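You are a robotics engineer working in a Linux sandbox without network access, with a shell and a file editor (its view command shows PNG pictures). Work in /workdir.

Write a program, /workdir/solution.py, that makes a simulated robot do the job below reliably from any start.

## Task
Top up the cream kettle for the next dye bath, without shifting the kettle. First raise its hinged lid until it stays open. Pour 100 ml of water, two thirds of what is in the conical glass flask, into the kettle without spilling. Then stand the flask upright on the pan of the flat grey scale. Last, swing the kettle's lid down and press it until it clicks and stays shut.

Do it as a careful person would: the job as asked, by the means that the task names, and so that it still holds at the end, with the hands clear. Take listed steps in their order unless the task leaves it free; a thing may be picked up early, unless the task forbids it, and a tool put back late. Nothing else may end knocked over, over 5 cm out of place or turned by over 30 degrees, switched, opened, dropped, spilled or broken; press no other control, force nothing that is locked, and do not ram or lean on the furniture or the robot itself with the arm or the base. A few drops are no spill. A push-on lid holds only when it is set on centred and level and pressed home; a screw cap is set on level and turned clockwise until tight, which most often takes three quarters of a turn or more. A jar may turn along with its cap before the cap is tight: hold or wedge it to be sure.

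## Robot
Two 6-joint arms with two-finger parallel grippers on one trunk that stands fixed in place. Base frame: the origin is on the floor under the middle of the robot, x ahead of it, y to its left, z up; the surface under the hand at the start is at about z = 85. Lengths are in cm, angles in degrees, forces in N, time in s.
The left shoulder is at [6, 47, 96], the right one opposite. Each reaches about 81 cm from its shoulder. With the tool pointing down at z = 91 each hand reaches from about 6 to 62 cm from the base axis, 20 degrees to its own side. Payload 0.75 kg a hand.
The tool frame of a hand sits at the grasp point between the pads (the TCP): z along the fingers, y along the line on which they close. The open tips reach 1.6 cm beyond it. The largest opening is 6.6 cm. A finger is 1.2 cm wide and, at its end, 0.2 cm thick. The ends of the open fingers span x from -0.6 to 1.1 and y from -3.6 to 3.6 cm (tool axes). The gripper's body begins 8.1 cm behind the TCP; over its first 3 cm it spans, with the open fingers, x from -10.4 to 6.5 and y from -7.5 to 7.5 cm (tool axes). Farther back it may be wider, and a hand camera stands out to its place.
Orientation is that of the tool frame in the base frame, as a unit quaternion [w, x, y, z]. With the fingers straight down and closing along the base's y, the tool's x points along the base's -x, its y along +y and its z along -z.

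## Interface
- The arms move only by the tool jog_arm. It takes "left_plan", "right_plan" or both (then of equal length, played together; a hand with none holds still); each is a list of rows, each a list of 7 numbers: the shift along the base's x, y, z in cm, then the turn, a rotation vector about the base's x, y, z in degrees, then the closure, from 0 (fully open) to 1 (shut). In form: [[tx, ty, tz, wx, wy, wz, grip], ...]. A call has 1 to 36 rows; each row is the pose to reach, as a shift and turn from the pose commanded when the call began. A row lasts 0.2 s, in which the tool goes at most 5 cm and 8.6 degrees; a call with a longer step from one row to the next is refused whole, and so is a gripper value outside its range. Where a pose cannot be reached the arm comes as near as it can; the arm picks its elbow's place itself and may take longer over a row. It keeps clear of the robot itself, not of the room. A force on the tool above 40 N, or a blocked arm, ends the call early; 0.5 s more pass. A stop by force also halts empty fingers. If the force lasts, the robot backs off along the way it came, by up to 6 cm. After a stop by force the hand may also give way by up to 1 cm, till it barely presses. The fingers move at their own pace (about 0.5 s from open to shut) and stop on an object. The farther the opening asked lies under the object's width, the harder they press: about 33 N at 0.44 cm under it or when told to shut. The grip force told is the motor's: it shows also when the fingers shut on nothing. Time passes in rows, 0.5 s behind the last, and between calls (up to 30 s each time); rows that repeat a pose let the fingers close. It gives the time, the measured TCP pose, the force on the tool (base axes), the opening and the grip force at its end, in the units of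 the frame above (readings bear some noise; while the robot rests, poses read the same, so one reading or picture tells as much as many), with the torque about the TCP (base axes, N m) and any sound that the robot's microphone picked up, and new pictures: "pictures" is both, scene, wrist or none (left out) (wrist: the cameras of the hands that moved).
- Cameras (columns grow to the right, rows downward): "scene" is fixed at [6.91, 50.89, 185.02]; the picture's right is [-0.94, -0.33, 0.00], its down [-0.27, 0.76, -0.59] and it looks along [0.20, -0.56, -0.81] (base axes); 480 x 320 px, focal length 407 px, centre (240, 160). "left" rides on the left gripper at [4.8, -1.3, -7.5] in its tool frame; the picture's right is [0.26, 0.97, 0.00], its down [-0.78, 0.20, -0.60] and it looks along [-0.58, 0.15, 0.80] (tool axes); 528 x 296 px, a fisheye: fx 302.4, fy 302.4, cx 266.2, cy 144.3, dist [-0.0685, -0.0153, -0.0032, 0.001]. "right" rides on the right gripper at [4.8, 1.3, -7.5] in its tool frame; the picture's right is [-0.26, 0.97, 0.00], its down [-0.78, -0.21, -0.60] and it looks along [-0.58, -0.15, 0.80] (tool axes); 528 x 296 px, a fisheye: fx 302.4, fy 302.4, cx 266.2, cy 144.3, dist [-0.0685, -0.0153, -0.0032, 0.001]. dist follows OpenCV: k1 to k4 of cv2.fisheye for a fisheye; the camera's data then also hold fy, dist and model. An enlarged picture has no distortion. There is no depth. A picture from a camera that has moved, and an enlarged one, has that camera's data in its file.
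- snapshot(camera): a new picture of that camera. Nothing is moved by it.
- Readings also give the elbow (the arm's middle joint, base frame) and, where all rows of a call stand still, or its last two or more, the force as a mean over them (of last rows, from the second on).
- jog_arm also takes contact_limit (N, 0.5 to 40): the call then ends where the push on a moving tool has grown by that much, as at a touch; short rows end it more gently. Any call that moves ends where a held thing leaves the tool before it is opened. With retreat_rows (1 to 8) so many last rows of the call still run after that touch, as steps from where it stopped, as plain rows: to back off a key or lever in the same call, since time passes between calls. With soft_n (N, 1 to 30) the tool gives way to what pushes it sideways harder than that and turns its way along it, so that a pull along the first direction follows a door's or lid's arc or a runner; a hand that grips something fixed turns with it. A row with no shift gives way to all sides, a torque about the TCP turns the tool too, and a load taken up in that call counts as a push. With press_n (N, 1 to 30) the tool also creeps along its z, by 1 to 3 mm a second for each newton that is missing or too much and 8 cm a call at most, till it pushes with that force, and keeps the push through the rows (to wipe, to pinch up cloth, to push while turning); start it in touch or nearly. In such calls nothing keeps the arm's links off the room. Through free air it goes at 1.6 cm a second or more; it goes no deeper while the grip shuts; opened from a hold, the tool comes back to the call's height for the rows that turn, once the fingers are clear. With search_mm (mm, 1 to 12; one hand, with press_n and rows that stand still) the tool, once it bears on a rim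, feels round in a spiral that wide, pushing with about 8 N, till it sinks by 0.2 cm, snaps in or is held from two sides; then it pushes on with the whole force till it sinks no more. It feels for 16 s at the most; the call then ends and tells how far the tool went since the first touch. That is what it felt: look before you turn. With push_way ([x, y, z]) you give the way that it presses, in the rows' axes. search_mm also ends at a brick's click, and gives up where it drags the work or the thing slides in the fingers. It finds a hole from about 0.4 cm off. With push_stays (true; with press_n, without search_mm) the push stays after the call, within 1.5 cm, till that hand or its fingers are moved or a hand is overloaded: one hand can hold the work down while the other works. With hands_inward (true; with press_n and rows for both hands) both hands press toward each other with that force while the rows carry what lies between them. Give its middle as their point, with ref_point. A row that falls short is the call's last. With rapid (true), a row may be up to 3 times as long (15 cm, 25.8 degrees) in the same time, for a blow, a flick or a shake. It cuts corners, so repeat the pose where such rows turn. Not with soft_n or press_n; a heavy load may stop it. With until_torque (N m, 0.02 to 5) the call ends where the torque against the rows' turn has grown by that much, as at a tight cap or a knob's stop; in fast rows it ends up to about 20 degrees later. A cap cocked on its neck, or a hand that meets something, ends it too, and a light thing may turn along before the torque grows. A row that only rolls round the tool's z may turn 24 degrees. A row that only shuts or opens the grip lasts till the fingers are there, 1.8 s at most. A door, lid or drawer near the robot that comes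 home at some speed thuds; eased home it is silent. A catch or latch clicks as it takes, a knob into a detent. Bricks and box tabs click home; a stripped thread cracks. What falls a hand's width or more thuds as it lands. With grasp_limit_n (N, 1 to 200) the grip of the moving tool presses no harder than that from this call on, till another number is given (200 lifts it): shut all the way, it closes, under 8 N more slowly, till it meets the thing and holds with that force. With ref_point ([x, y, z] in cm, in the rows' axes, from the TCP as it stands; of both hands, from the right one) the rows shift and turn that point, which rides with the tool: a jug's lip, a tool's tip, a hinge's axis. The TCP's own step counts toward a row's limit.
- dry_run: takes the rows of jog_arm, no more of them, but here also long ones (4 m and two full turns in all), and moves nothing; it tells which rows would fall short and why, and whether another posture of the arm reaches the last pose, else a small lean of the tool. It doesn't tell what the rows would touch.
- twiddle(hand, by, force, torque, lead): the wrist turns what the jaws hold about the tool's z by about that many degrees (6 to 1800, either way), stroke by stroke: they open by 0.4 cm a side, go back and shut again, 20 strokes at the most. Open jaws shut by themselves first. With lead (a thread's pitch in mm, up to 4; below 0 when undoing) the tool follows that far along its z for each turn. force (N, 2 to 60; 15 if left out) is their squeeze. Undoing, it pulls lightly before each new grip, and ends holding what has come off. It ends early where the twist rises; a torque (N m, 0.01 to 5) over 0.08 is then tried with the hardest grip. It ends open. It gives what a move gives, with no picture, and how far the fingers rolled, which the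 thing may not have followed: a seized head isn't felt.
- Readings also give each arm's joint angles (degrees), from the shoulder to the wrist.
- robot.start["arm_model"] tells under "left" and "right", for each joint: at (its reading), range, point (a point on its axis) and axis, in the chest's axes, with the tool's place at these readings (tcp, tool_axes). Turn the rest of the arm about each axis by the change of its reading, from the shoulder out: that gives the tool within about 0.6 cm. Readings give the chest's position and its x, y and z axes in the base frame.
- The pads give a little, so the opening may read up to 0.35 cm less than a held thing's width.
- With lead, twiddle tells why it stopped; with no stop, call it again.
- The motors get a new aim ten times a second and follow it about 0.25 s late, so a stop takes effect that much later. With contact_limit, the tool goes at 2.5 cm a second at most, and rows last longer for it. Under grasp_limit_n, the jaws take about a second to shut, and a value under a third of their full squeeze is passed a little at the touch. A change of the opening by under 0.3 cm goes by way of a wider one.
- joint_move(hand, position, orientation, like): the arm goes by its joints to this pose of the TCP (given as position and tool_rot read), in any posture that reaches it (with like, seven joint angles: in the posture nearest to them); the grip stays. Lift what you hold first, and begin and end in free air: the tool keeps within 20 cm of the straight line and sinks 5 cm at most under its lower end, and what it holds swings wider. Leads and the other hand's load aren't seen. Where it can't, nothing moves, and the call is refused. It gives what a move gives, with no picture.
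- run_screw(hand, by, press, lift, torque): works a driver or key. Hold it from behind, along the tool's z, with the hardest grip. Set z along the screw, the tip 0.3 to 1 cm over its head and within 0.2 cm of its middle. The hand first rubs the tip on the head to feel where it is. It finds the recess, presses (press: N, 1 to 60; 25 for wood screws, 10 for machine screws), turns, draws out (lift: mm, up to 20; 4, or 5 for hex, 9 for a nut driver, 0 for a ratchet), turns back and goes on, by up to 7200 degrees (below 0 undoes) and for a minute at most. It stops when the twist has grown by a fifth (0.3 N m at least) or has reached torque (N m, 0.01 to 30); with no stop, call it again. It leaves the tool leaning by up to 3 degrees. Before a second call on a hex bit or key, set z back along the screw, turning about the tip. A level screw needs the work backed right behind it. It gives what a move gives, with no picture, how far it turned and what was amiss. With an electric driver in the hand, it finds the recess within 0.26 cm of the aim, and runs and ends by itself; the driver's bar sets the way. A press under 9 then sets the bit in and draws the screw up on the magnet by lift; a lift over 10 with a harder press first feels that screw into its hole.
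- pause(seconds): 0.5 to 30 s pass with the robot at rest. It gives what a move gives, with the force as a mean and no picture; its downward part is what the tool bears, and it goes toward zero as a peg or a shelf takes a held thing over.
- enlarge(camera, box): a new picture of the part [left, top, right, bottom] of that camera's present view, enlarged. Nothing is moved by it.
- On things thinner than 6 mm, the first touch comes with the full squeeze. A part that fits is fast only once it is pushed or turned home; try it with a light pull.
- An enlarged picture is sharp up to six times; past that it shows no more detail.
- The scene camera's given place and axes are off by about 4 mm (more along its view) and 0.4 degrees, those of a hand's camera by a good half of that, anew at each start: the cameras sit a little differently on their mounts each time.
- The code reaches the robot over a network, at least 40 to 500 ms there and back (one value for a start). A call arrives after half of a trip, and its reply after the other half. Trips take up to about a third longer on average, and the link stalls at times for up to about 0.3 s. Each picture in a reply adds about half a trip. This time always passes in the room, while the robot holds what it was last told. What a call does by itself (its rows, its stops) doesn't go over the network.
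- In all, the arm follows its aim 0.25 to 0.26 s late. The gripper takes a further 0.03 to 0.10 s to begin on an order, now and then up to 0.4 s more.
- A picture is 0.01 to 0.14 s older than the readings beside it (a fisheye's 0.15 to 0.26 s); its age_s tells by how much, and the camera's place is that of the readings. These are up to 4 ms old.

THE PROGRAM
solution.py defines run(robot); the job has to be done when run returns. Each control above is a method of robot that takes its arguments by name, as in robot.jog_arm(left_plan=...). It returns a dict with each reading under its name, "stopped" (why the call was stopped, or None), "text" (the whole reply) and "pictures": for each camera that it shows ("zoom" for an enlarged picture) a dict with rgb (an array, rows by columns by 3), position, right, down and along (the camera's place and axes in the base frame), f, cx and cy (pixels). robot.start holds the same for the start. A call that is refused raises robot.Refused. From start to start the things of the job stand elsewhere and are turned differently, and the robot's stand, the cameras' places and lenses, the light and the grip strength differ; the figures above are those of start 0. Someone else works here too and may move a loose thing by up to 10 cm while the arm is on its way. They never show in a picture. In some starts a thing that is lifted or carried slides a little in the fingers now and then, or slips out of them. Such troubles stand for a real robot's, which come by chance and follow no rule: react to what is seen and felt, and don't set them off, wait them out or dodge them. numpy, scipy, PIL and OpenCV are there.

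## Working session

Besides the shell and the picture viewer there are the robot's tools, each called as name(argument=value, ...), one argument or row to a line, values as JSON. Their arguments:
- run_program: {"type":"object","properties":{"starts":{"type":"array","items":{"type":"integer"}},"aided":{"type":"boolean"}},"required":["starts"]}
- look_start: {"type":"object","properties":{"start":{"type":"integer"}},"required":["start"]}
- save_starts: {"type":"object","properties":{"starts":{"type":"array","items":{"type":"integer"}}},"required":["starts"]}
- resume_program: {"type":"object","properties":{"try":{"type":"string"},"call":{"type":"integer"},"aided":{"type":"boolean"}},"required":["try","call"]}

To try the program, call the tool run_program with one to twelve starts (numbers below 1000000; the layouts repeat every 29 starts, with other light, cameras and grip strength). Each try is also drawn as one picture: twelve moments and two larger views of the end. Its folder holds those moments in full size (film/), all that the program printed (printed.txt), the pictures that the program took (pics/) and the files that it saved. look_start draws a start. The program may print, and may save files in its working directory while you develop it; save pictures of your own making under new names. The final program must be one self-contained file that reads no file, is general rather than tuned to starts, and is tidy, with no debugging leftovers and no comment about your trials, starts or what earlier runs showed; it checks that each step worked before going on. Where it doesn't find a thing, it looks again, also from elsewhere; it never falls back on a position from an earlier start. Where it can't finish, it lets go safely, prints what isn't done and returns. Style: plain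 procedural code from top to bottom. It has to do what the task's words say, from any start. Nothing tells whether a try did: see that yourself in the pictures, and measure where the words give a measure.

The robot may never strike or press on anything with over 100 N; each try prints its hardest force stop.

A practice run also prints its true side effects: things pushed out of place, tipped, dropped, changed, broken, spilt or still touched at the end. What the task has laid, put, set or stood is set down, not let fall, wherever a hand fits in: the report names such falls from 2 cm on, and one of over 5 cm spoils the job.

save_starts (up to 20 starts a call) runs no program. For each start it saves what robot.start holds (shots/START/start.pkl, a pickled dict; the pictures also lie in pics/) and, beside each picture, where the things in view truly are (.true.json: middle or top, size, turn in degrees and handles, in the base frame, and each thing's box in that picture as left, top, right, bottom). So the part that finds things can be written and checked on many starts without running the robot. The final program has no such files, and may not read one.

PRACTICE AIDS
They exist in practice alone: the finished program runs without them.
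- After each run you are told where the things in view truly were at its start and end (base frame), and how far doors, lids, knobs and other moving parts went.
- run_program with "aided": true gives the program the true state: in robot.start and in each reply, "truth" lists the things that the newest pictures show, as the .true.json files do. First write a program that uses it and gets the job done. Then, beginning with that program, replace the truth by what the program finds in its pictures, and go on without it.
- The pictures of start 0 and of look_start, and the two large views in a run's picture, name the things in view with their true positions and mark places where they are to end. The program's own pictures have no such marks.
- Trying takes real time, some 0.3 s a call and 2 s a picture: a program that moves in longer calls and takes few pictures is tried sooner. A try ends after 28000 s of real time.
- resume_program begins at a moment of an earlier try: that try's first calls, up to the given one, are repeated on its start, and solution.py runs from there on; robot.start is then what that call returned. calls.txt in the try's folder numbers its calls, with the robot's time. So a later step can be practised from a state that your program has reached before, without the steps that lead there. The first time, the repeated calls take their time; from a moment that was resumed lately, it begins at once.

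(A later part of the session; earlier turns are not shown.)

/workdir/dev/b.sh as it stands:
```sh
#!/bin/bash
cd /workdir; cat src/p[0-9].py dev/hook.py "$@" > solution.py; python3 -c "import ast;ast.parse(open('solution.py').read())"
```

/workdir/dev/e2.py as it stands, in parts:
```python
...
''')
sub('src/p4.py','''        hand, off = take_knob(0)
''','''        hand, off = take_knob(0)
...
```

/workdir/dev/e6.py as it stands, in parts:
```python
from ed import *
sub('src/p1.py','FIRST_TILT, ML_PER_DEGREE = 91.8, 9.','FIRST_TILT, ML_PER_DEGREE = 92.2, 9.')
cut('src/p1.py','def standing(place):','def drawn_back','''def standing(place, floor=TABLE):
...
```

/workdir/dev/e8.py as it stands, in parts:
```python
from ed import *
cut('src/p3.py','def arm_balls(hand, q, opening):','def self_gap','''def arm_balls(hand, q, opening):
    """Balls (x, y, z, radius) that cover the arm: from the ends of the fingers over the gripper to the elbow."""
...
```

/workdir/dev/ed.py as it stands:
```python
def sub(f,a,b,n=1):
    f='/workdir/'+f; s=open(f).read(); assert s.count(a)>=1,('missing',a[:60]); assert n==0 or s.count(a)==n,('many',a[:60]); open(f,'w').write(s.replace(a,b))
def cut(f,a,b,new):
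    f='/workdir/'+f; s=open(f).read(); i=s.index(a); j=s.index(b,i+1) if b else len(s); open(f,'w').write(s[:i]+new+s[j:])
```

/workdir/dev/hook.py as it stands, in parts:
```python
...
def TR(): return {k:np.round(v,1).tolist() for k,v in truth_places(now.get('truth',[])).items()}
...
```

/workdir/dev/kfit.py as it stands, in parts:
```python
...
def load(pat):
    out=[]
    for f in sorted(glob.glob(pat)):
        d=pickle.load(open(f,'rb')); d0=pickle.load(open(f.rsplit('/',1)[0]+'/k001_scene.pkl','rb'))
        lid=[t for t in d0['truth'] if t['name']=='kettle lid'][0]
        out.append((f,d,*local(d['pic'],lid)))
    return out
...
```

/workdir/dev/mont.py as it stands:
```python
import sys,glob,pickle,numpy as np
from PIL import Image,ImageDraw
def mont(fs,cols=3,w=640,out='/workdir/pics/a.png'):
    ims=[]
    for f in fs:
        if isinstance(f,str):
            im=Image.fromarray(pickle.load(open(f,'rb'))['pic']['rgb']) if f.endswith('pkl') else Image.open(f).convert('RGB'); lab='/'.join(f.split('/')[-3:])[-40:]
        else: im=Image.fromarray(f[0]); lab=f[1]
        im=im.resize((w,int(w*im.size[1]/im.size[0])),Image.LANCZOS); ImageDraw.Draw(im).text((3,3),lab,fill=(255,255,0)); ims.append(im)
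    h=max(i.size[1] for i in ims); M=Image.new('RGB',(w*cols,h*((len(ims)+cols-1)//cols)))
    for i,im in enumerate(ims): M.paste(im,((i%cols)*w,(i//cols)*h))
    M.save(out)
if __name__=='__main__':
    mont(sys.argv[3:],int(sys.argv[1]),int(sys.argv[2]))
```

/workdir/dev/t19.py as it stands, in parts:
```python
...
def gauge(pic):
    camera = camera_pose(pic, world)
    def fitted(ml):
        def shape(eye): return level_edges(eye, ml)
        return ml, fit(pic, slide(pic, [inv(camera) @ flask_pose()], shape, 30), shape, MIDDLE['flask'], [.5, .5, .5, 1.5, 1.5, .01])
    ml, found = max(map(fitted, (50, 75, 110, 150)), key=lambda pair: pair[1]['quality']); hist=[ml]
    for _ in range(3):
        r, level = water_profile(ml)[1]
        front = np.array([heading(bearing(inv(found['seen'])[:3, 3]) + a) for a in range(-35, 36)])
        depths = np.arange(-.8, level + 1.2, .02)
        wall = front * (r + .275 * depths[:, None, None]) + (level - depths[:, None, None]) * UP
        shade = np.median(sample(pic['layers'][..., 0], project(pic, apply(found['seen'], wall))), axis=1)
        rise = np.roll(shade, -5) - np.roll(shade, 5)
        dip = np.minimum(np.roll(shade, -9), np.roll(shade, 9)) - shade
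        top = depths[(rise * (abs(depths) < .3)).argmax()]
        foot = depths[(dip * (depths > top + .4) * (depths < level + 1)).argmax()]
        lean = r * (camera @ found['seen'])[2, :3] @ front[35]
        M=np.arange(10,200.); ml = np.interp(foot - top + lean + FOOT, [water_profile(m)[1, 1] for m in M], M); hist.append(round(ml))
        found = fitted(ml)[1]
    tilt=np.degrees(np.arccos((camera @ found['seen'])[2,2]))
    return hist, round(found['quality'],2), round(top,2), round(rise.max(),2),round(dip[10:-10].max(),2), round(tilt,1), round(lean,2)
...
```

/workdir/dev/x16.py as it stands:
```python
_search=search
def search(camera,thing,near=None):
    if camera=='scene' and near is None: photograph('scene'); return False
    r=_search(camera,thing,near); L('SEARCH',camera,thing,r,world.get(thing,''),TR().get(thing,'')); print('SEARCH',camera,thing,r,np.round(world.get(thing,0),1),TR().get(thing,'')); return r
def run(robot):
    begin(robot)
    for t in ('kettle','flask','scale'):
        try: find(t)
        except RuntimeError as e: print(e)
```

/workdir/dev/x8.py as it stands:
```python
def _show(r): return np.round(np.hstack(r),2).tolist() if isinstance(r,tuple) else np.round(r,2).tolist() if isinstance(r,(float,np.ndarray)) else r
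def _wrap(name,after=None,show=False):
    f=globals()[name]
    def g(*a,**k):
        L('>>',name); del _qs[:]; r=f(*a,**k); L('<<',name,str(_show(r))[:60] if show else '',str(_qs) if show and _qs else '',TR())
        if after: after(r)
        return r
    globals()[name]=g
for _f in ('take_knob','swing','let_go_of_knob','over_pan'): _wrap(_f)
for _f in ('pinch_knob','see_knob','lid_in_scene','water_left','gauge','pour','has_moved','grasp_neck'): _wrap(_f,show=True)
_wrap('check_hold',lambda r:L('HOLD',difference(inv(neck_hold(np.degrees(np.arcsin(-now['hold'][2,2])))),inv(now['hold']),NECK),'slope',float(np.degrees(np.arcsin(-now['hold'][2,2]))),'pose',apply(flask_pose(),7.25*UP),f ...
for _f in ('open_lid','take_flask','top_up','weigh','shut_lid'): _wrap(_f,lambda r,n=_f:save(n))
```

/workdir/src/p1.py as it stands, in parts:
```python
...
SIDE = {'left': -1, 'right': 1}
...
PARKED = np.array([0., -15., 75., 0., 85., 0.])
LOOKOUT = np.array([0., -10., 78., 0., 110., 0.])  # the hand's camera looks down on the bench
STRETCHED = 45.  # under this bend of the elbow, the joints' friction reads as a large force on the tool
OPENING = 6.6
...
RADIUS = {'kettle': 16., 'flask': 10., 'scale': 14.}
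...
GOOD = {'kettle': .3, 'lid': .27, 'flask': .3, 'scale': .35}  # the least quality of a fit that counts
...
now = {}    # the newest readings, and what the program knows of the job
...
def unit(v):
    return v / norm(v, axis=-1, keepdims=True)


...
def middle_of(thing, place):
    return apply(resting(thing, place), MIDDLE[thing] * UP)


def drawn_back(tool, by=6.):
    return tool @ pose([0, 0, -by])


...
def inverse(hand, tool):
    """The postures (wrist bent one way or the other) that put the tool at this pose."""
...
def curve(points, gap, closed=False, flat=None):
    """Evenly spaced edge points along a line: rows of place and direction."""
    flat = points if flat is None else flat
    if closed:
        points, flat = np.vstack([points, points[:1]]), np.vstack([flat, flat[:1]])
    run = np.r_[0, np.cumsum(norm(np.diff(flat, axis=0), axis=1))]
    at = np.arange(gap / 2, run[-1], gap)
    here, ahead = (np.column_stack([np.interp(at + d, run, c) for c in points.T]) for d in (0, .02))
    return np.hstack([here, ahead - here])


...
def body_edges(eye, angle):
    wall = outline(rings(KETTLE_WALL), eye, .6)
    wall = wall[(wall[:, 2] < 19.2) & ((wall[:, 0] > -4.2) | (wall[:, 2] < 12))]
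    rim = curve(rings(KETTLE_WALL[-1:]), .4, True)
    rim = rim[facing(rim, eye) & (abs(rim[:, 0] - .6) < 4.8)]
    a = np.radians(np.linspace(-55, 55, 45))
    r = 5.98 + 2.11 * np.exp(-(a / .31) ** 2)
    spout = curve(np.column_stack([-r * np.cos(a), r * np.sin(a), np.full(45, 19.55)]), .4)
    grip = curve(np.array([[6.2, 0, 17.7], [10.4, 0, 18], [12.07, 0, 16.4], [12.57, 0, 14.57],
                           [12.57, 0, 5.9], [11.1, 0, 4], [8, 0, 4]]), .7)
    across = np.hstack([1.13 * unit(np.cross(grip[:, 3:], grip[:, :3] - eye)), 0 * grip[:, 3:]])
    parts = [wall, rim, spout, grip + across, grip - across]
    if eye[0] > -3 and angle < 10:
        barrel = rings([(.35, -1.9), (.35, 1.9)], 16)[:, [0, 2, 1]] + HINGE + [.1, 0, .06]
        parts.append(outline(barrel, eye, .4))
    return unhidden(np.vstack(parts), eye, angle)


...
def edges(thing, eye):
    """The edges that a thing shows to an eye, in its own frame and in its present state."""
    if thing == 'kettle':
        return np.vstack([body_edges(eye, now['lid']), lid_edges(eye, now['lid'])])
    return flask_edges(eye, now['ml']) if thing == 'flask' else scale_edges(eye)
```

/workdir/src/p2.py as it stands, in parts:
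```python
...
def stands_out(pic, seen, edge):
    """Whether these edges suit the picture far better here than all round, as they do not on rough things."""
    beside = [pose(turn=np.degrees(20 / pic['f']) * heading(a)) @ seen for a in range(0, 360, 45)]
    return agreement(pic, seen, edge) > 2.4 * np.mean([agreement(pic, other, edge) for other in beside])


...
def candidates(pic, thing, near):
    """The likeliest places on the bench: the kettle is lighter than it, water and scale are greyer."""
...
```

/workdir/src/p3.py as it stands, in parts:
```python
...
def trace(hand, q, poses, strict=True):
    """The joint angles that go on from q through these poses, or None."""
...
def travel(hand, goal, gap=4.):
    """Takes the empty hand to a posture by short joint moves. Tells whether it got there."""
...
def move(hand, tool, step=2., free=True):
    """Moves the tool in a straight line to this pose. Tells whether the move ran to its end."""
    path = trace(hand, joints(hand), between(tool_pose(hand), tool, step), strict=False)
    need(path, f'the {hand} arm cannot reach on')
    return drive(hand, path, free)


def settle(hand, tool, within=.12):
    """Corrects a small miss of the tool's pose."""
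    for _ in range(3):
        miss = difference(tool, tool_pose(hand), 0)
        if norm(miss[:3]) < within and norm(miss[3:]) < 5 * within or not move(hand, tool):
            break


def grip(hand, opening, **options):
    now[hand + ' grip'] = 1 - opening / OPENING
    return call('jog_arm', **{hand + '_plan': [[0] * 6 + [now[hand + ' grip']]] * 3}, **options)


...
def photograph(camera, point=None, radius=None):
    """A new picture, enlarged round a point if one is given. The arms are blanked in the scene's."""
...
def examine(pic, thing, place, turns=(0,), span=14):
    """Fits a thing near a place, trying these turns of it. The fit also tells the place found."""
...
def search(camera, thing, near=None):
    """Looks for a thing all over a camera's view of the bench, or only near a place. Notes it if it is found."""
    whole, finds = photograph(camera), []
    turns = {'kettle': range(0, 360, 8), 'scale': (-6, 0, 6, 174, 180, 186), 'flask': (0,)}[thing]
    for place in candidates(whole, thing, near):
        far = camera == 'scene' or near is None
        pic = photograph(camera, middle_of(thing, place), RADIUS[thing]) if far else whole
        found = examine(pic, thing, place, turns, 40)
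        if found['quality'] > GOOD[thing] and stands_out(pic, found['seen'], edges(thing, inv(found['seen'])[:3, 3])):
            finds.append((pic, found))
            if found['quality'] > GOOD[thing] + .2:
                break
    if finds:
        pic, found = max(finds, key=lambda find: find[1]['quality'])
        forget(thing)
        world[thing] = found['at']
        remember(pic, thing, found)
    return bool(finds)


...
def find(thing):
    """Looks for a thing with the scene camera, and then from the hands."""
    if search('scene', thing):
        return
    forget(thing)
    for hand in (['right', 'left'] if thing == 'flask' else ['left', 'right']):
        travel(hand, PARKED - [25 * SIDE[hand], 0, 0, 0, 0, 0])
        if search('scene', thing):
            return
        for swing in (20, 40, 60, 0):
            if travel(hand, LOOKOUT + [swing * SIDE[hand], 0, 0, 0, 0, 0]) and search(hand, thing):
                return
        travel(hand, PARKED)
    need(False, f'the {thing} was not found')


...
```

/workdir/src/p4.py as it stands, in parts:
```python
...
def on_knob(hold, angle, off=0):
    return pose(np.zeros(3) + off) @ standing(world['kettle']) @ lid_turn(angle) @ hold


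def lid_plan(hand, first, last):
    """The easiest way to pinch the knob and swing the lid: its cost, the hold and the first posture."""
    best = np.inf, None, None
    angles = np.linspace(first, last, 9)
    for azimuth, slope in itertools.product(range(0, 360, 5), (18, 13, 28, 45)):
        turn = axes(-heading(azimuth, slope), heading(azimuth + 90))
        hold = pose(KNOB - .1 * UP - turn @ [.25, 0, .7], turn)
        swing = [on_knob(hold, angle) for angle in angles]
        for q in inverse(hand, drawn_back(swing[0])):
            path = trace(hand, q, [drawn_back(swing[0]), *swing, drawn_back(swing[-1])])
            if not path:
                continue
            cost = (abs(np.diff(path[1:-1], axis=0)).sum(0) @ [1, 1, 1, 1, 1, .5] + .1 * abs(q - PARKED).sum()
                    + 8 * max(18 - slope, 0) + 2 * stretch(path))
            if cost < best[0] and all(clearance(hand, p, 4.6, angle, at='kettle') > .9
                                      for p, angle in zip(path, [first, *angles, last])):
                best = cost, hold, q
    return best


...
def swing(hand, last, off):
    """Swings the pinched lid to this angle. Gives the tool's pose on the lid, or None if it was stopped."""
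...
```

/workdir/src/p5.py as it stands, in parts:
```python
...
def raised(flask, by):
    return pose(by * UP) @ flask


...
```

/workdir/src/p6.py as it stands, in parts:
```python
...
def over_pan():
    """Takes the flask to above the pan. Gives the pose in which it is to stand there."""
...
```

```bash
cd /workdir/runs; for s in 0 1 3 5; do echo "== $s"; grep -E " fit |SEARCH" 044_start$s/log.txt | sed -E 's/^\[[0-9.]+\] +//' | awk '/^fit/{printf "%s:%s ",$2,$6; next}{print "->",$0}' | cut -c1-200; done
```

```text
== 0
1:0.36 2:0.31 3:0.28 4:0.31 -> SEARCH left kettle False  [38.3, 14.7, 154.0]
5:0.28 6:0.28 7:0.29 8:0.28 -> SEARCH left kettle False  [38.3, 14.7, 154.0]
9:0.23 10:0.24 11:0.27 12:0.26 -> SEARCH left kettle False  [38.3, 14.7, 154.0]
13:0.33 14:0.23 15:0.32 16:0.34 -> SEARCH left kettle False  [38.3, 14.7, 154.0]
17:0.37 18:0.35 19:0.35 20:0.35 -> SEARCH right kettle False  [38.3, 14.7, 154.0]
21:0.36 22:0.34 23:0.22 24:0.36 -> SEARCH right kettle False  [38.3, 14.7, 154.0]
25:0.71 -> SEARCH right kettle True [38.13, 15.46, 155.73] [38.3, 14.7, 154.0]
26:0.5 27:0.33 28:0.22 29:0.27 -> SEARCH right flask True [31.89, -34.35, 4.38] [32.4, -34.5, 92.2, 0.0]
30:0.32 31:0.33 32:0.23 33:0.32 -> SEARCH left scale False  [44.0, -10.0, 0.0]
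34:0.22 35:0.28 36:0.29 37:0.22 -> SEARCH left scale False  [44.0, -10.0, 0.0]
38:0.57 -> SEARCH left scale True [42.85, -11.09, -1.9] [44.0, -10.0, 0.0]
== 1
1:0.39 2:0.2 3:0.35 4:0.4 -> SEARCH left kettle False  [34.9, 8.7, -7.0]
5:0.39 6:0.31 7:0.22 8:0.33 -> SEARCH left kettle False  [34.9, 8.7, -7.0]
9:0.67 -> SEARCH left kettle True [34.58, 8.01, -7.04] [34.9, 8.7, -7.0]
10:0.14 11:0.24 12:0.43 13:0.13 -> SEARCH right flask True [32.47, -40.06, 2.95] [32.0, -39.9, 92.2, 0.0]
14:0.31 15:0.33 16:0.26 17:0.29 -> SEARCH left scale False  [44.0, -20.0, 0.0]
18:0.24 19:0.38 20:0.32 21:0.22 -> SEARCH left scale True [47.11, 54.42, -89.3] [44.0, -20.0, 0.0]
== 3
1:0.36 2:0.33 3:0.42 4:0.26 -> SEARCH left kettle False  [38.0, 11.5, 72.0]
5:0.24 6:0.37 7:0.34 8:0.34 -> SEARCH left kettle False  [38.0, 11.5, 72.0]
9:0.31 10:0.68 -> SEARCH left kettle True [38.87, 11.55, 74.14] [38.0, 11.5, 72.0]
11:0.27 12:0.18 13:0.21 14:0.27 -> SEARCH right flask False  [28.9, -35.0, 92.2, 0.0]
15:0.27 16:0.14 17:0.21 18:0.13 -> SEARCH right flask False  [28.9, -35.0, 92.2, 0.0]
19:0.24 20:0.15 21:0.16 22:0.14 -> SEARCH right flask False  [28.9, -35.0, 92.2, 0.0]
23:0.05 24:0.24 25:0.25 26:0.24 -> SEARCH right flask False  [28.9, -35.0, 92.2, 0.0]
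27:0.34 28:0.16 29:0.39 30:0.35 -> SEARCH left flask False  [28.9, -35.0, 92.2, 0.0]
31:0.32 32:0.21 33:0.21 34:0.29 -> SEARCH left flask False  [28.9, -35.0, 92.2, 0.0]
35:0.17 36:0.16 37:0.2 38:0.21 -> SEARCH left flask False  [28.9, -35.0, 92.2, 0.0]
39:0.19 40:0.2 41:0.35 42:0.21 -> SEARCH left flask False  [28.9, -35.0, 92.2, 0.0]
43:0.33 44:0.31 45:0.41 46:0.2 -> SEARCH left scale False  [44.0, -15.0, 0.0]
47:0.31 48:0.29 49:0.27 50:0.32 -> SEARCH left scale False  [44.0, -15.0, 0.0]
51:0.56 -> SEARCH left scale True [46.1, -13.41, 2.5] [44.0, -15.0, 0.0]
== 5
1:0.36 2:0.39 3:0.37 4:0.36 -> SEARCH left kettle False  [30.5, 9.9, 10.0]
5:0.24 6:0.36 7:0.34 8:0.26 -> SEARCH left kettle False  [30.5, 9.9, 10.0]
9:0.67 -> SEARCH left kettle True [31.06, 9.99, 11.58] [30.5, 9.9, 10.0]
10:0.26 11:0.27 12:0.24 13:0.1 -> SEARCH right flask False  [30.2, -36.6, 92.2, 0.0]
14:0.16 15:0.14 16:0.15 17:0.13 -> SEARCH right flask False  [30.2, -36.6, 92.2, 0.0]
18:0.16 19:0.15 20:0.2 21:0.14 -> SEARCH right flask False  [30.2, -36.6, 92.2, 0.0]
22:0.26 23:0.17 24:0.14 25:0.19 -> SEARCH right flask False  [30.2, -36.6, 92.2, 0.0]
26:0.26 27:0.34 28:0.15 29:0.37 -> SEARCH left flask False  [30.2, -36.6, 92.2, 0.0]
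30:0.33 31:0.26 32:0.22 33:0.33 -> SEARCH left flask False  [30.2, -36.6, 92.2, 0.0]
34:0.28 35:0.18 36:0.2 37:0.23 -> SEARCH left flask False  [30.2, -36.6, 92.2, 0.0]
38:0.33 39:0.22 40:0.25 41:0.3 -> SEARCH left flask False  [30.2, -36.6, 92.2, 0.0]
42:0.4 43:0.36 44:0.29 45:0.27 -> SEARCH left scale False  [44.0, -15.0, 0.0]
46:0.28 47:0.35 48:0.26 49:0.4 -> SEARCH left scale False  [44.0, -15.0, 0.0]
50:0.31 51:0.43 52:0.27 53:0.28 -> SEARCH left scale True [45.28, -14.47, 0.91] [44.0, -15.0, 0.0]
```

```bash
cd /workdir; python3 - <<'E'
import glob,pickle
for s in (5,3):
    L=[]
    for f in sorted(glob.glob(f'runs/044_start{s}/k*_right.pkl')):
        p=pickle.load(open(f,'rb'))['pic']
        if p.get('model')=='fisheye': L.append(f)
    print(*L[:4])
E
python3 dev/mont.py 4 480 $(python3 - <<'E'
import glob,pickle
for s in (5,3):
    L=[]
    for f in sorted(glob.glob(f'runs/044_start{s}/k*_right.pkl')):
        p=pickle.load(open(f,'rb'))['pic']
        if p.get('model')=='fisheye': L.append(f)
    print(*L[:4])
E
)
```

```text
runs/044_start5/k025_right.pkl runs/044_start5/k031_right.pkl runs/044_start5/k037_right.pkl runs/044_start5/k044_right.pkl
runs/044_start3/k026_right.pkl runs/044_start3/k032_right.pkl runs/044_start3/k038_right.pkl runs/044_start3/k045_right.pkl
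```

View /workdir/pics/a.png

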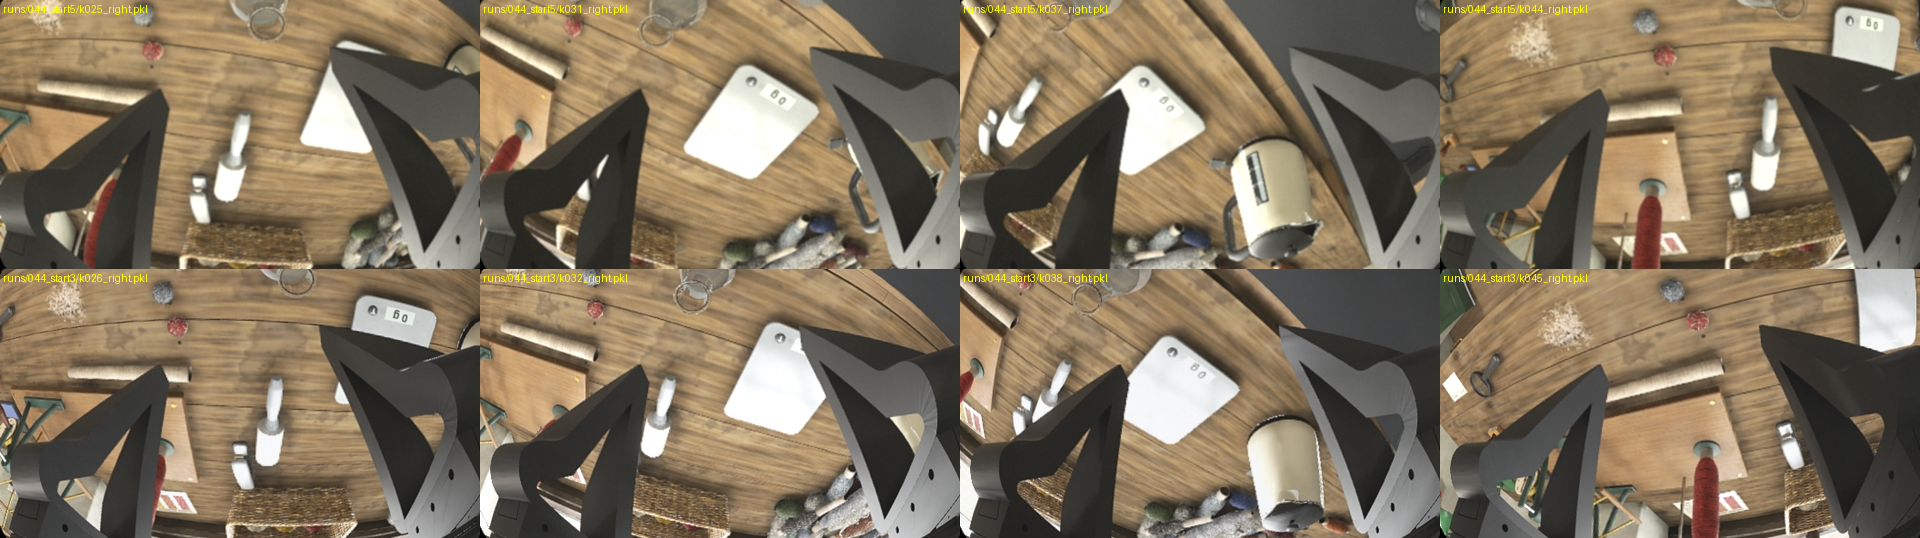

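```bash
cd /workdir/dev; python3 - <<'E'
from ed import *
sub('src/p1.py',"LOOKOUT = np.array([0., -10., 78., 0., 110., 0.])","LOOKOUT = np.array([0., -22., 85., 0., 116., 0.])")
cut('src/p3.py',"    whole, finds = photograph(camera), []\n","    if finds:\n",'''    whole, finds = photograph(camera), []
    turns = {'kettle': range(0, 360, 8), 'scale': (-6, 0, 6, 174, 180, 186), 'flask': (0,)}[thing]
    least = GOOD[thing] + (0 if camera == 'scene' else .07)
    for place in candidates(whole, thing, near):
        far = camera == 'scene' or near is None
        pic = photograph(camera, middle_of(thing, place), RADIUS[thing]) if far else whole
        found = examine(pic, thing, place, turns, 40)
        if found['quality'] > least and stands_out(pic, found['seen'], edges(thing, inv(found['seen'])[:3, 3])):
            finds.append((pic, found))
            if found['quality'] > GOOD[thing] + .2:
                break
''')
E
cd ..; sed -i 's/; print(.SEARCH.*; return r/; return r/' dev/x16.py; dev/b.sh dev/x16.py
```

```text
(no output)
```

run_program(
  starts=[1,3,5,9],
  aided=true,
)

```text
start 1: the program ran to its end; ended at 77 s after 75 calls; force stops 0; side effects: none; picture: runs/045_start1/film.png
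truly, at the start (base frame, cm): kettle lid middle [34.9, 8.8, 104.9], turned to -0.0 degrees (shut 0.0, open 82.0); conical flask middle [32.0, -39.9, 92.2], turned 145.0 degrees; kettle middle [37.7, 8.4, 94.8], turned -7.0 degrees; yarn scale pan top [45.8, -20.0, 86.8], turned -90.0 degrees; wad of wool waste middle [29.5, -55.5, 85.7], turned 10.0 degrees; wad of wool waste middle [35.0, -58.5, 85.7], turned -40.0 degrees; wad of wool waste middle [41.0, -56.5, 85.7], turned -90.0 degrees; yarn scale tare button middle [35.4, -25.5, 86.9], slid to -0.0 (shut 0.0, open 0.2); lint roller middle [60.2, -39.9, 87.6], turned 0.0 degrees; rust yarn cop middle [53.5, 67.5, 87.6], turned 83.0 degrees; empty paper tube middle [50.0, -69.0, 86.4], turned 90.0 degrees; yarn scale middle [44.0, -20.0, 85.9], turned -90.0 degrees
truly, at the end (base frame, cm): kettle lid middle [34.9, 8.8, 104.9], turned to -0.0 degrees (shut 0.0, open 82.0); conical flask middle [32.0, -39.9, 92.2], turned 145.0 degrees; kettle middle [37.7, 8.4, 94.8], turned -7.0 degrees; yarn scale pan top [45.8, -20.0, 86.8], turned -90.0 degrees; yarn scale tare button middle [35.4, -25.5, 86.9], slid to -0.0 (shut 0.0, open 0.2); wad of wool waste middle [29.5, -55.5, 85.7], turned 10.0 degrees; wad of wool waste middle [35.0, -58.5, 85.7], turned -40.0 degrees; wad of wool waste middle [41.0, -56.5, 85.7], turned -90.0 degrees; yarn scale middle [44.0, -20.0, 85.9], turned -90.0 degrees
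truly, parts that move: kettle lid turns from 0 (shut) to 82 (open) degrees: -0 at the start, -0 to -0 on the way, -0 at the end; yarn scale tare button slides from 0 (shut) to 2 (open) mm: -0 at the start, -0 to -0 on the way, -0 at the end

start 3: the program ran to its end; ended at 68 s after 62 calls; force stops 0; side effects: none; picture: runs/045_start3/film.png
truly, at the start (base frame, cm): kettle lid middle [38.0, 11.5, 104.9], turned to -0.0 degrees (shut 0.0, open 82.0); conical flask middle [28.9, -35.0, 92.2], turned 40.0 degrees; kettle middle [38.9, 14.2, 94.8], turned 72.0 degrees; yarn scale pan top [45.8, -15.0, 86.8], turned -90.0 degrees; wad of wool waste middle [29.5, -50.5, 85.7], turned 10.0 degrees; wad of wool waste middle [35.0, -53.5, 85.7], turned -40.0 degrees; wad of wool waste middle [41.0, -51.5, 85.7], turned -90.0 degrees; empty paper tube middle [50.0, -64.0, 86.4], turned 90.0 degrees; yarn scale tare button middle [35.4, -20.5, 86.9], slid to -0.0 (shut 0.0, open 0.2); lint roller middle [60.2, -34.9, 87.6], turned 0.0 degrees; threaded madder yarn cop middle [70.0, -59.0, 101.8], turned -90.0 degrees; rust yarn cop middle [53.5, 72.5, 87.6], turned 83.0 degrees
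truly, at the end (base frame, cm): kettle lid middle [38.0, 11.5, 104.9], turned to -0.0 degrees (shut 0.0, open 82.0); conical flask middle [28.9, -35.0, 92.2], turned 40.0 degrees; kettle middle [38.9, 14.2, 94.8], turned 72.0 degrees; yarn scale pan top [45.8, -15.0, 86.8], turned -90.0 degrees; wad of wool waste middle [29.5, -50.5, 85.7], turned 10.0 degrees; wad of wool waste middle [35.0, -53.5, 85.7], turned -40.0 degrees; wad of wool waste middle [41.0, -51.5, 85.7], turned -90.0 degrees; yarn scale tare button middle [35.4, -20.5, 86.9], slid to -0.0 (shut 0.0, open 0.2)
truly, parts that move: kettle lid turns from 0 (shut) to 82 (open) degrees: -0 at the start, -0 to -0 on the way, -0 at the end; yarn scale tare button slides from 0 (shut) to 2 (open) mm: -0 at the start, -0 to -0 on the way, -0 at the end

start 5: the program ran to its end; ended at 65 s after 71 calls; force stops 0; side effects: none; picture: runs/045_start5/film.png
truly, at the start (base frame, cm): kettle lid middle [30.5, 10.0, 104.9], turned to -0.0 degrees (shut 0.0, open 82.0); conical flask middle [30.2, -36.6, 92.2], turned 86.0 degrees; kettle middle [33.3, 10.4, 94.8], turned 10.0 degrees; yarn scale pan top [45.8, -15.0, 86.8], turned -90.0 degrees; wad of wool waste middle [29.5, -50.5, 85.7], turned 10.0 degrees; wad of wool waste middle [35.0, -53.5, 85.7], turned -40.0 degrees; wad of wool waste middle [41.0, -51.5, 85.7], turned -90.0 degrees; empty paper tube middle [50.0, -64.0, 86.4], turned 90.0 degrees; yarn scale tare button middle [35.4, -20.5, 86.9], slid to -0.0 (shut 0.0, open 0.2); lint roller middle [60.2, -34.9, 87.6], turned 0.0 degrees; rust yarn cop middle [53.5, 72.5, 87.6], turned 83.0 degrees; threaded madder yarn cop middle [70.0, -59.0, 101.8],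 turned -90.0 degrees
truly, at the end (base frame, cm): kettle lid middle [30.5, 10.0, 104.9], turned to -0.0 degrees (shut 0.0, open 82.0); conical flask middle [30.2, -36.6, 92.2], turned 86.0 degrees; kettle middle [33.3, 10.4, 94.8], turned 10.0 degrees; yarn scale pan top [45.8, -15.0, 86.8], turned -90.0 degrees; wad of wool waste middle [29.5, -50.5, 85.7], turned 10.0 degrees; yarn scale tare button middle [35.4, -20.5, 86.9], slid to -0.0 (shut 0.0, open 0.2); wad of wool waste middle [35.0, -53.5, 85.7], turned -40.0 degrees; wad of wool waste middle [41.0, -51.5, 85.7], turned -90.0 degrees
truly, parts that move: kettle lid turns from 0 (shut) to 82 (open) degrees: -0 at the start, -0 to -0 on the way, -0 at the end; yarn scale tare button slides from 0 (shut) to 2 (open) mm: -0 at the start, -0 to -0 on the way, -0 at the end

start 9: the program ran to its end; ended at 68 s after 68 calls; force stops 0; side effects: none; picture: runs/045_start9/film.png
truly, at the start (base frame, cm): kettle lid middle [44.6, 10.2, 104.9], turned to -0.0 degrees (shut 0.0, open 82.0); conical flask middle [35.7, -34.7, 92.2], turned 112.0 degrees; kettle middle [47.4, 10.4, 94.8], turned 6.0 degrees; yarn scale pan top [50.8, -15.0, 86.8], turned -90.0 degrees; wad of wool waste middle [34.5, -50.5, 85.7], turned 10.0 degrees; wad of wool waste middle [40.0, -53.5, 85.7], turned -40.0 degrees; wad of wool waste middle [46.0, -51.5, 85.7], turned -90.0 degrees; yarn scale tare button middle [40.4, -20.5, 86.9], slid to -0.0 (shut 0.0, open 0.2); empty paper tube middle [55.0, -64.0, 86.4], turned 90.0 degrees; lint roller middle [65.2, -34.9, 87.6], turned 0.0 degrees
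truly, at the end (base frame, cm): kettle lid middle [44.6, 10.2, 104.9], turned to -0.0 degrees (shut 0.0, open 82.0); conical flask middle [35.7, -34.7, 92.2], turned 112.0 degrees; kettle middle [47.4, 10.4, 94.8], turned 6.0 degrees; yarn scale pan top [50.8, -15.0, 86.8], turned -90.0 degrees; wad of wool waste middle [34.5, -50.5, 85.7], turned 10.0 degrees; yarn scale tare button middle [40.4, -20.5, 86.9], slid to -0.0 (shut 0.0, open 0.2); wad of wool waste middle [40.0, -53.5, 85.7], turned -40.0 degrees
truly, parts that move: kettle lid turns from 0 (shut) to 82 (open) degrees: -0 at the start, -0 to -0 on the way, -0 at the end; yarn scale tare button slides from 0 (shut) to 2 (open) mm: -0 at the start, -0 to -0 on the way, -0 at the end
```

```bash
cd /workdir/runs; for s in 1 3 5 9; do echo "== $s"; grep -E " fit |SEARCH" 045_start$s/log.txt | sed -E 's/^\[[0-9.]+\] +//' | awk '/^fit/{printf "%s:%s ",$2,$6; next}{print "->",$0}' | cut -c1-200 | grep True; done;  grep -c REFUSED 045_start*/log.txt
```

```text
== 1
9:0.67 -> SEARCH left kettle True [34.48, 7.82, -7.11] [34.9, 8.7, -7.0]
10:0.49 11:0.25 12:0.13 13:0.13 -> SEARCH right flask True [33.07, -39.41, 7.62] [32.0, -39.9, 92.2, 0.0]
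34:0.62 -> SEARCH right scale True [44.31, -18.76, 0.99] [44.0, -20.0, 0.0]
== 3
5:0.69 -> SEARCH left kettle True [38.7, 11.62, 73.76] [38.0, 11.5, 72.0]
6:0.55 -> SEARCH right flask True [28.01, -34.77, -9.66] [28.9, -35.0, 92.2, 0.0]
23:0.47 24:0.43 25:0.35 26:0.29 -> SEARCH right scale True [31.23, -62.37, 93.02] [44.0, -15.0, 0.0]
== 5
9:0.69 -> SEARCH left kettle True [31.11, 9.95, 11.47] [30.5, 9.9, 10.0]
10:0.54 -> SEARCH right flask True [30.65, -37.82, -6.13] [30.2, -36.6, 92.2, 0.0]
31:0.67 -> SEARCH right scale True [46.56, -18.09, -6.48] [44.0, -15.0, 0.0]
== 9
5:0.66 -> SEARCH left kettle True [44.27, 10.25, 6.79] [44.6, 10.1, 6.0]
6:0.47 7:0.17 8:0.28 9:0.21 -> SEARCH right flask True [35.58, -34.0, -1.42] [35.7, -34.7, 92.2, 0.0]
30:0.6 -> SEARCH right scale True [48.44, -13.35, 2.23] [49.0, -15.0, 0.0]
045_start1/log.txt:0
045_start3/log.txt:0
045_start5/log.txt:0
045_start9/log.txt:0
```

```bash
cd /workdir/dev; python3 - <<'E'
from ed import *
cut('src/p3.py',"    whole, finds = photograph(camera), []\n","    if finds:\n",'''    whole, finds = photograph(camera), []
    turns = {'kettle': range(0, 360, 8), 'scale': (-6, 0, 6, 174, 180, 186), 'flask': (0,)}[thing]
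    sweeping = camera != 'scene' and near is None  # a hand's wide view holds more that can mislead
    for place in candidates(whole, thing, near):
        pic = photograph(camera, middle_of(thing, place), RADIUS[thing]) if camera == 'scene' or sweeping else whole
        found = examine(pic, thing, place, turns, 40)
        clear = found['quality'] > GOOD[thing] * (1.4 if sweeping else 1)
        if clear and stands_out(pic, found['seen'], edges(thing, inv(found['seen'])[:3, 3])):
            finds.append((pic, found))
            if found['quality'] > GOOD[thing] + .2:
                break
''')
E
cd ..; cat src/p[0-9].py > /tmp/clean.py; wc -l /tmp/clean.py; awk 'length>120{print FILENAME":"FNR": "length}' /tmp/clean.py; python3 - <<'E'
import ast,collections
src=open('/tmp/clean.py').read(); t=ast.parse(src)
defs=[n.name for n in t.body if isinstance(n,ast.FunctionDef)]
consts=[x.id for n in t.body if isinstance(n,ast.Assign) for tg in n.targets for x in ast.walk(tg) if isinstance(x,ast.Name)]
use=collections.Counter(n.id for n in ast.walk(t) if isinstance(n,ast.Name) and isinstance(n.ctx,ast.Load))
print('unused',[d for d in defs+consts if not use[d]])
import builtins
glob=set(defs+consts)|{'itertools','cv2','np','inv','norm','Rotation'}|set(dir(builtins))
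for f in t.body:
    if isinstance(f,ast.FunctionDef):
        st={n.id for n in ast.walk(f) if isinstance(n,ast.Name) and isinstance(n.ctx,ast.Store)}|{a.arg for n in ast.walk(f) if isinstance(n,ast.arguments) for a in n.args+n.kwonlyargs+[x for x in (n.vararg,n.kwarg) if x]}|{n.name for n in ast.walk(f) if isinstance(n,(ast.FunctionDef,ast.ExceptHandler)) and n is not f}
        ld={n.id for n in ast.walk(f) if isinstance(n,ast.Name) and isinstance(n.ctx,ast.Load)}
        if ld-st-glob: print(f.name,'undefined',ld-st-glob)
        if st-ld-{'_',None}: print(f.name,'unused local',st-ld-{'_',None})
        sh=(st&set(defs))
        if sh: print(f.name,'shadows',sh)
E
```

```text
1578 /tmp/clean.py
unused []
curve shadows {'run'}
body_edges shadows {'grip'}
search shadows {'find'}
find shadows {'swing'}
lid_plan shadows {'swing'}
gauge unused local {'eye'}
```

```bash
cd /workdir/dev; python3 - <<'E'
from ed import *
sub('src/p1.py',"""    run = np.r_[0, np.cumsum(norm(np.diff(flat, axis=0), axis=1))]
    at = np.arange(gap / 2, run[-1], gap)
    here, ahead = (np.column_stack([np.interp(at + d, run, c) for c in points.T]) for d in (0, .02))
""","""    length = np.r_[0, np.cumsum(norm(np.diff(flat, axis=0), axis=1))]
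    at = np.arange(gap / 2, length[-1], gap)
    here, ahead = (np.column_stack([np.interp(at + d, length, c) for c in points.T]) for d in (0, .02))
""")
sub('src/p1.py',"""    grip = curve(np.array([[6.2, 0, 17.7], [10.4, 0, 18], [12.07, 0, 16.4], [12.57, 0, 14.57],
                           [12.57, 0, 5.9], [11.1, 0, 4], [8, 0, 4]]), .7)
    across = np.hstack([1.13 * unit(np.cross(grip[:, 3:], grip[:, :3] - eye)), 0 * grip[:, 3:]])
    parts = [wall, rim, spout, grip + across, grip - across]
""","""    handle = curve(np.array([[6.2, 0, 17.7], [10.4, 0, 18], [12.07, 0, 16.4], [12.57, 0, 14.57],
                             [12.57, 0, 5.9], [11.1, 0, 4], [8, 0, 4]]), .7)
    across = np.hstack([1.13 * unit(np.cross(handle[:, 3:], handle[:, :3] - eye)), 0 * handle[:, 3:]])
    parts = [wall, rim, spout, handle + across, handle - across]
""")
sub('src/p3.py',"key=lambda find: find[1]['quality'])","key=lambda pair: pair[1]['quality'])")
sub('src/p3.py',"""        for swing in (20, 40, 60, 0):
            if travel(hand, LOOKOUT + [swing * SIDE[hand], 0, 0, 0, 0, 0]) and search(hand, thing):
""","""        for waist in (20, 40, 60, 0):
            if travel(hand, LOOKOUT + [waist * SIDE[hand], 0, 0, 0, 0, 0]) and search(hand, thing):
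""")
sub('src/p4.py',"""        swing = [on_knob(hold, angle) for angle in angles]
        for q in inverse(hand, drawn_back(swing[0])):
            path = trace(hand, q, [drawn_back(swing[0]), *swing, drawn_back(swing[-1])])
""","""        arc = [on_knob(hold, angle) for angle in angles]
        for q in inverse(hand, drawn_back(arc[0])):
            path = trace(hand, q, [drawn_back(arc[0]), *arc, drawn_back(arc[-1])])
""")
E
cat > x15.py <<'E'
# lets go of the flask 1 cm above the pan once, in the middle of the gauging, to try the recovery
_water_left=water_left; _done=[]
def water_left(most):
    if not _done:
        _done.append(1)
        goal=over_pan(); move('right',raised(goal,1.)@now['hold']); settle('right',raised(goal,1.)@now['hold'],.2)
        grip('right',OPENING); L('LET GO',TR()); raise RuntimeError('test')
    return _water_left(most)
E
cd ..; dev/b.sh dev/x8.py dev/x15.py
```

```text
(no output)
```

run_program(
  starts=[124,132],
  aided=true,
)

```text
start 124: the program ran to its end; ended at 335 s after 203 calls; force stops 0; side effects: none; picture: runs/046_start124/film.png
truly, at the start (base frame, cm): kettle lid middle [38.3, 10.5, 104.9], turned to -0.0 degrees (shut 0.0, open 82.0); conical flask middle [34.6, -46.5, 92.2], turned 52.0 degrees; kettle middle [40.9, 9.3, 94.8], turned -24.0 degrees; yarn scale pan top [45.8, -20.0, 86.8], turned -90.0 degrees; wad of wool waste middle [29.5, -55.5, 85.7], turned 10.0 degrees; wad of wool waste middle [35.0, -58.5, 85.7], turned -40.0 degrees; wad of wool waste middle [41.0, -56.5, 85.7], turned -90.0 degrees; yarn scale tare button middle [35.4, -25.5, 86.9], slid to -0.0 (shut 0.0, open 0.2); lint roller middle [60.2, -39.9, 87.6], turned 0.0 degrees; empty paper tube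 middle [50.0, -69.0, 86.4], turned 90.0 degrees; rust yarn cop middle [53.5, 67.5, 87.6], turned 83.0 degrees; yarn scale middle [44.0, -20.0, 85.9], turned -90.0 degrees
truly, at the end (base frame, cm): kettle lid middle [38.3, 10.5, 104.9], turned to -0.0 degrees (shut 0.0, open 82.0); conical flask middle [45.7, -20.0, 94.0], turned -19.0 degrees; kettle middle [40.9, 9.4, 94.8], turned -24.0 degrees; yarn scale pan top [45.8, -20.0, 86.8], turned -90.0 degrees; wad of wool waste middle [29.5, -55.5, 85.7], turned 10.0 degrees; wad of wool waste middle [41.0, -56.5, 85.7], turned -90.0 degrees; wad of wool waste middle [35.0, -58.5, 85.7], turned -40.0 degrees; rust yarn cop middle [53.5, 67.5, 87.6], turned 83.0 degrees; lint roller middle [60.2, -39.9, 87.6], turned 0.0 degrees; yarn scale tare button middle [35.4, -25.5, 86.9], slid to -0.0 (shut 0.0, open 0.2); threaded madder yarn cop middle [70.0, -64.0, 101.8], turned -90.0 degrees
truly, parts that move: kettle lid turns from 0 (shut) to 82 (open) degrees: -0 at the start, -0 to 82 on the way, -0 at the end; yarn scale tare button slides from 0 (shut) to 2 (open) mm: -0 at the start, -0 to -0 on the way, -0 at the end; kettle switch turns from 0 (shut) to 14 (open) degrees: -0 at the start, -0 to -0 on the way, 0 at the end; lint roller drum turns from 0 (shut) to 360 (open) degrees: -0 at the start, -0 to -0 on the way, -0 at the end; stapler arm turns from 0 (shut) to 9 (open) degrees: -0 at the start, -0 to -0 on the way, -0 at the end
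The flask has slipped out of the fingers.
Done: about 99 ml poured, the flask on the scale, the lid shut.

start 132: the program ran to its end; ended at 415 s after 191 calls; force stops 0; side effects: none; picture: runs/046_start132/film.png
truly, at the start (base frame, cm): kettle lid middle [36.5, 12.1, 104.9], turned to -0.0 degrees (shut 0.0, open 82.0); conical flask middle [36.5, -35.3, 92.2], turned -171.0 degrees; kettle middle [37.6, 9.5, 94.8], turned -65.0 degrees; yarn scale pan top [45.8, -15.0, 86.8], turned -90.0 degrees; wad of wool waste middle [29.5, -50.5, 85.7], turned 10.0 degrees; wad of wool waste middle [35.0, -53.5, 85.7], turned -40.0 degrees; wad of wool waste middle [41.0, -51.5, 85.7], turned -90.0 degrees; empty paper tube middle [50.0, -64.0, 86.4], turned 90.0 degrees; yarn scale tare button middle [35.4, -20.5, 86.9], slid to -0.0 (shut 0.0, open 0.2); lint roller middle [60.2, -34.9, 87.6], turned 0.0 degrees; threaded madder yarn cop middle [70.0, -59.0, 101.8], turned -90.0 degrees; rust yarn cop middle [53.5, 72.5, 87.6], turned 83.0 degrees
truly, at the end (base frame, cm): kettle lid middle [36.4, 12.1, 104.9], turned to -0.0 degrees (shut 0.0, open 82.0); conical flask middle [46.1, -14.9, 94.0], turned -135.0 degrees; kettle middle [37.6, 9.5, 94.8], turned -65.0 degrees; yarn scale pan top [45.8, -15.0, 86.8], turned -90.0 degrees; wad of wool waste middle [35.0, -53.5, 85.7], turned -40.0 degrees; wad of wool waste middle [29.5, -50.5, 85.7], turned 10.0 degrees; wad of wool waste middle [41.0, -51.5, 85.7], turned -90.0 degrees; threaded madder yarn cop middle [70.0, -59.0, 101.8], turned -90.0 degrees; lint roller middle [60.2, -34.9, 87.6], turned 0.0 degrees; empty paper tube middle [50.0, -64.0, 86.4], turned 90.0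 degrees; rust yarn cop middle [53.5, 72.5, 87.6], turned 83.0 degrees
truly, parts that move: kettle lid turns from 0 (shut) to 82 (open) degrees: -0 at the start, -0 to 81.9 on the way, -0 at the end; yarn scale tare button slides from 0 (shut) to 2 (open) mm: -0 at the start, -0 to -0 on the way, -0 at the end; kettle switch turns from 0 (shut) to 14 (open) degrees: -0 at the start, -0 to -0 on the way, 0 at the end; lint roller drum turns from 0 (shut) to 360 (open) degrees: -0 at the start, -0 to -0 on the way, -0 at the end; stapler arm turns from 0 (shut) to 9 (open) degrees: -0 at the start, -0 to -0 on the way, -0 at the end
The flask has slipped out of the fingers.
Done: about 101 ml poured, the flask on the scale, the lid shut.
```

```bash
cd /workdir; cp -r src src_bak_046; cat src/p[0-9].py > solution.py; python3 -c "import ast;ast.parse(open('solution.py').read())"; grep -nE "open\(|pickle|truth|DEV|class " solution.py; wc -l solution.py; md5sum solution.py; cat dev/disp.py; cd dev; python3 disp.py 046
```

```text
1578 solution.py
0b5c2f243084e6e75de19586a041b124  solution.py
# straightens the scale's display from each try's own widest late picture of the scale
import sys,glob,json,cv2,numpy as np,re,os
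from mont import mont
def grid(cam,top):
    u,v=np.meshgrid(np.linspace(5.5,-5.5,330),np.linspace(2.5,-2.5,150))
    P=np.stack([top[0]-1.8-8.65+v,top[1]+u,np.full(u.shape,86.8)],-1)-cam['position']
    c=P@np.array([cam['right'],cam['down'],cam['along']]).T
    return np.array([cam['cx'],cam['cy']])+cam['f']*c[...,:2]/c[...,2:]
def flat(img,uv): return cv2.remap(img,(uv-.5).astype(np.float32),None,cv2.INTER_CUBIC)[...,::-1].copy()
out=[]
runs=sorted([r for a in sys.argv[1:] for r in glob.glob(f'/workdir/runs/{a}_start*')],key=lambda r:(r.split('/')[-1][:3],int(r.split('start')[-1])))
for r in runs:
    s=int(r.split('start')[-1]); T=json.load(open(f'/workdir/shots/{s%29}/pics/000_scene.true.json'))['things']
    top=np.array([t for t in T if t['name']=='yarn scale pan'][0]['top'])
    pick=None
    for f in sorted(glob.glob(r+'/pics/*_zoom.json'))[::-1]:
        cam=json.load(open(f)); c=(top-cam['position'])@np.array([cam['right'],cam['down'],cam['along']]).T
        if np.linalg.norm(np.array([cam['cx'],cam['cy']])+cam['f']*c[:2]/c[2]-[240,160])<45: pick=f; break
    if pick: out.append((flat(cv2.imread(pick[:-4]+'png'),grid(cam,top)),r.split('/')[-1]+' '+pick[-13:-10]))
mont(out,4,330)
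```

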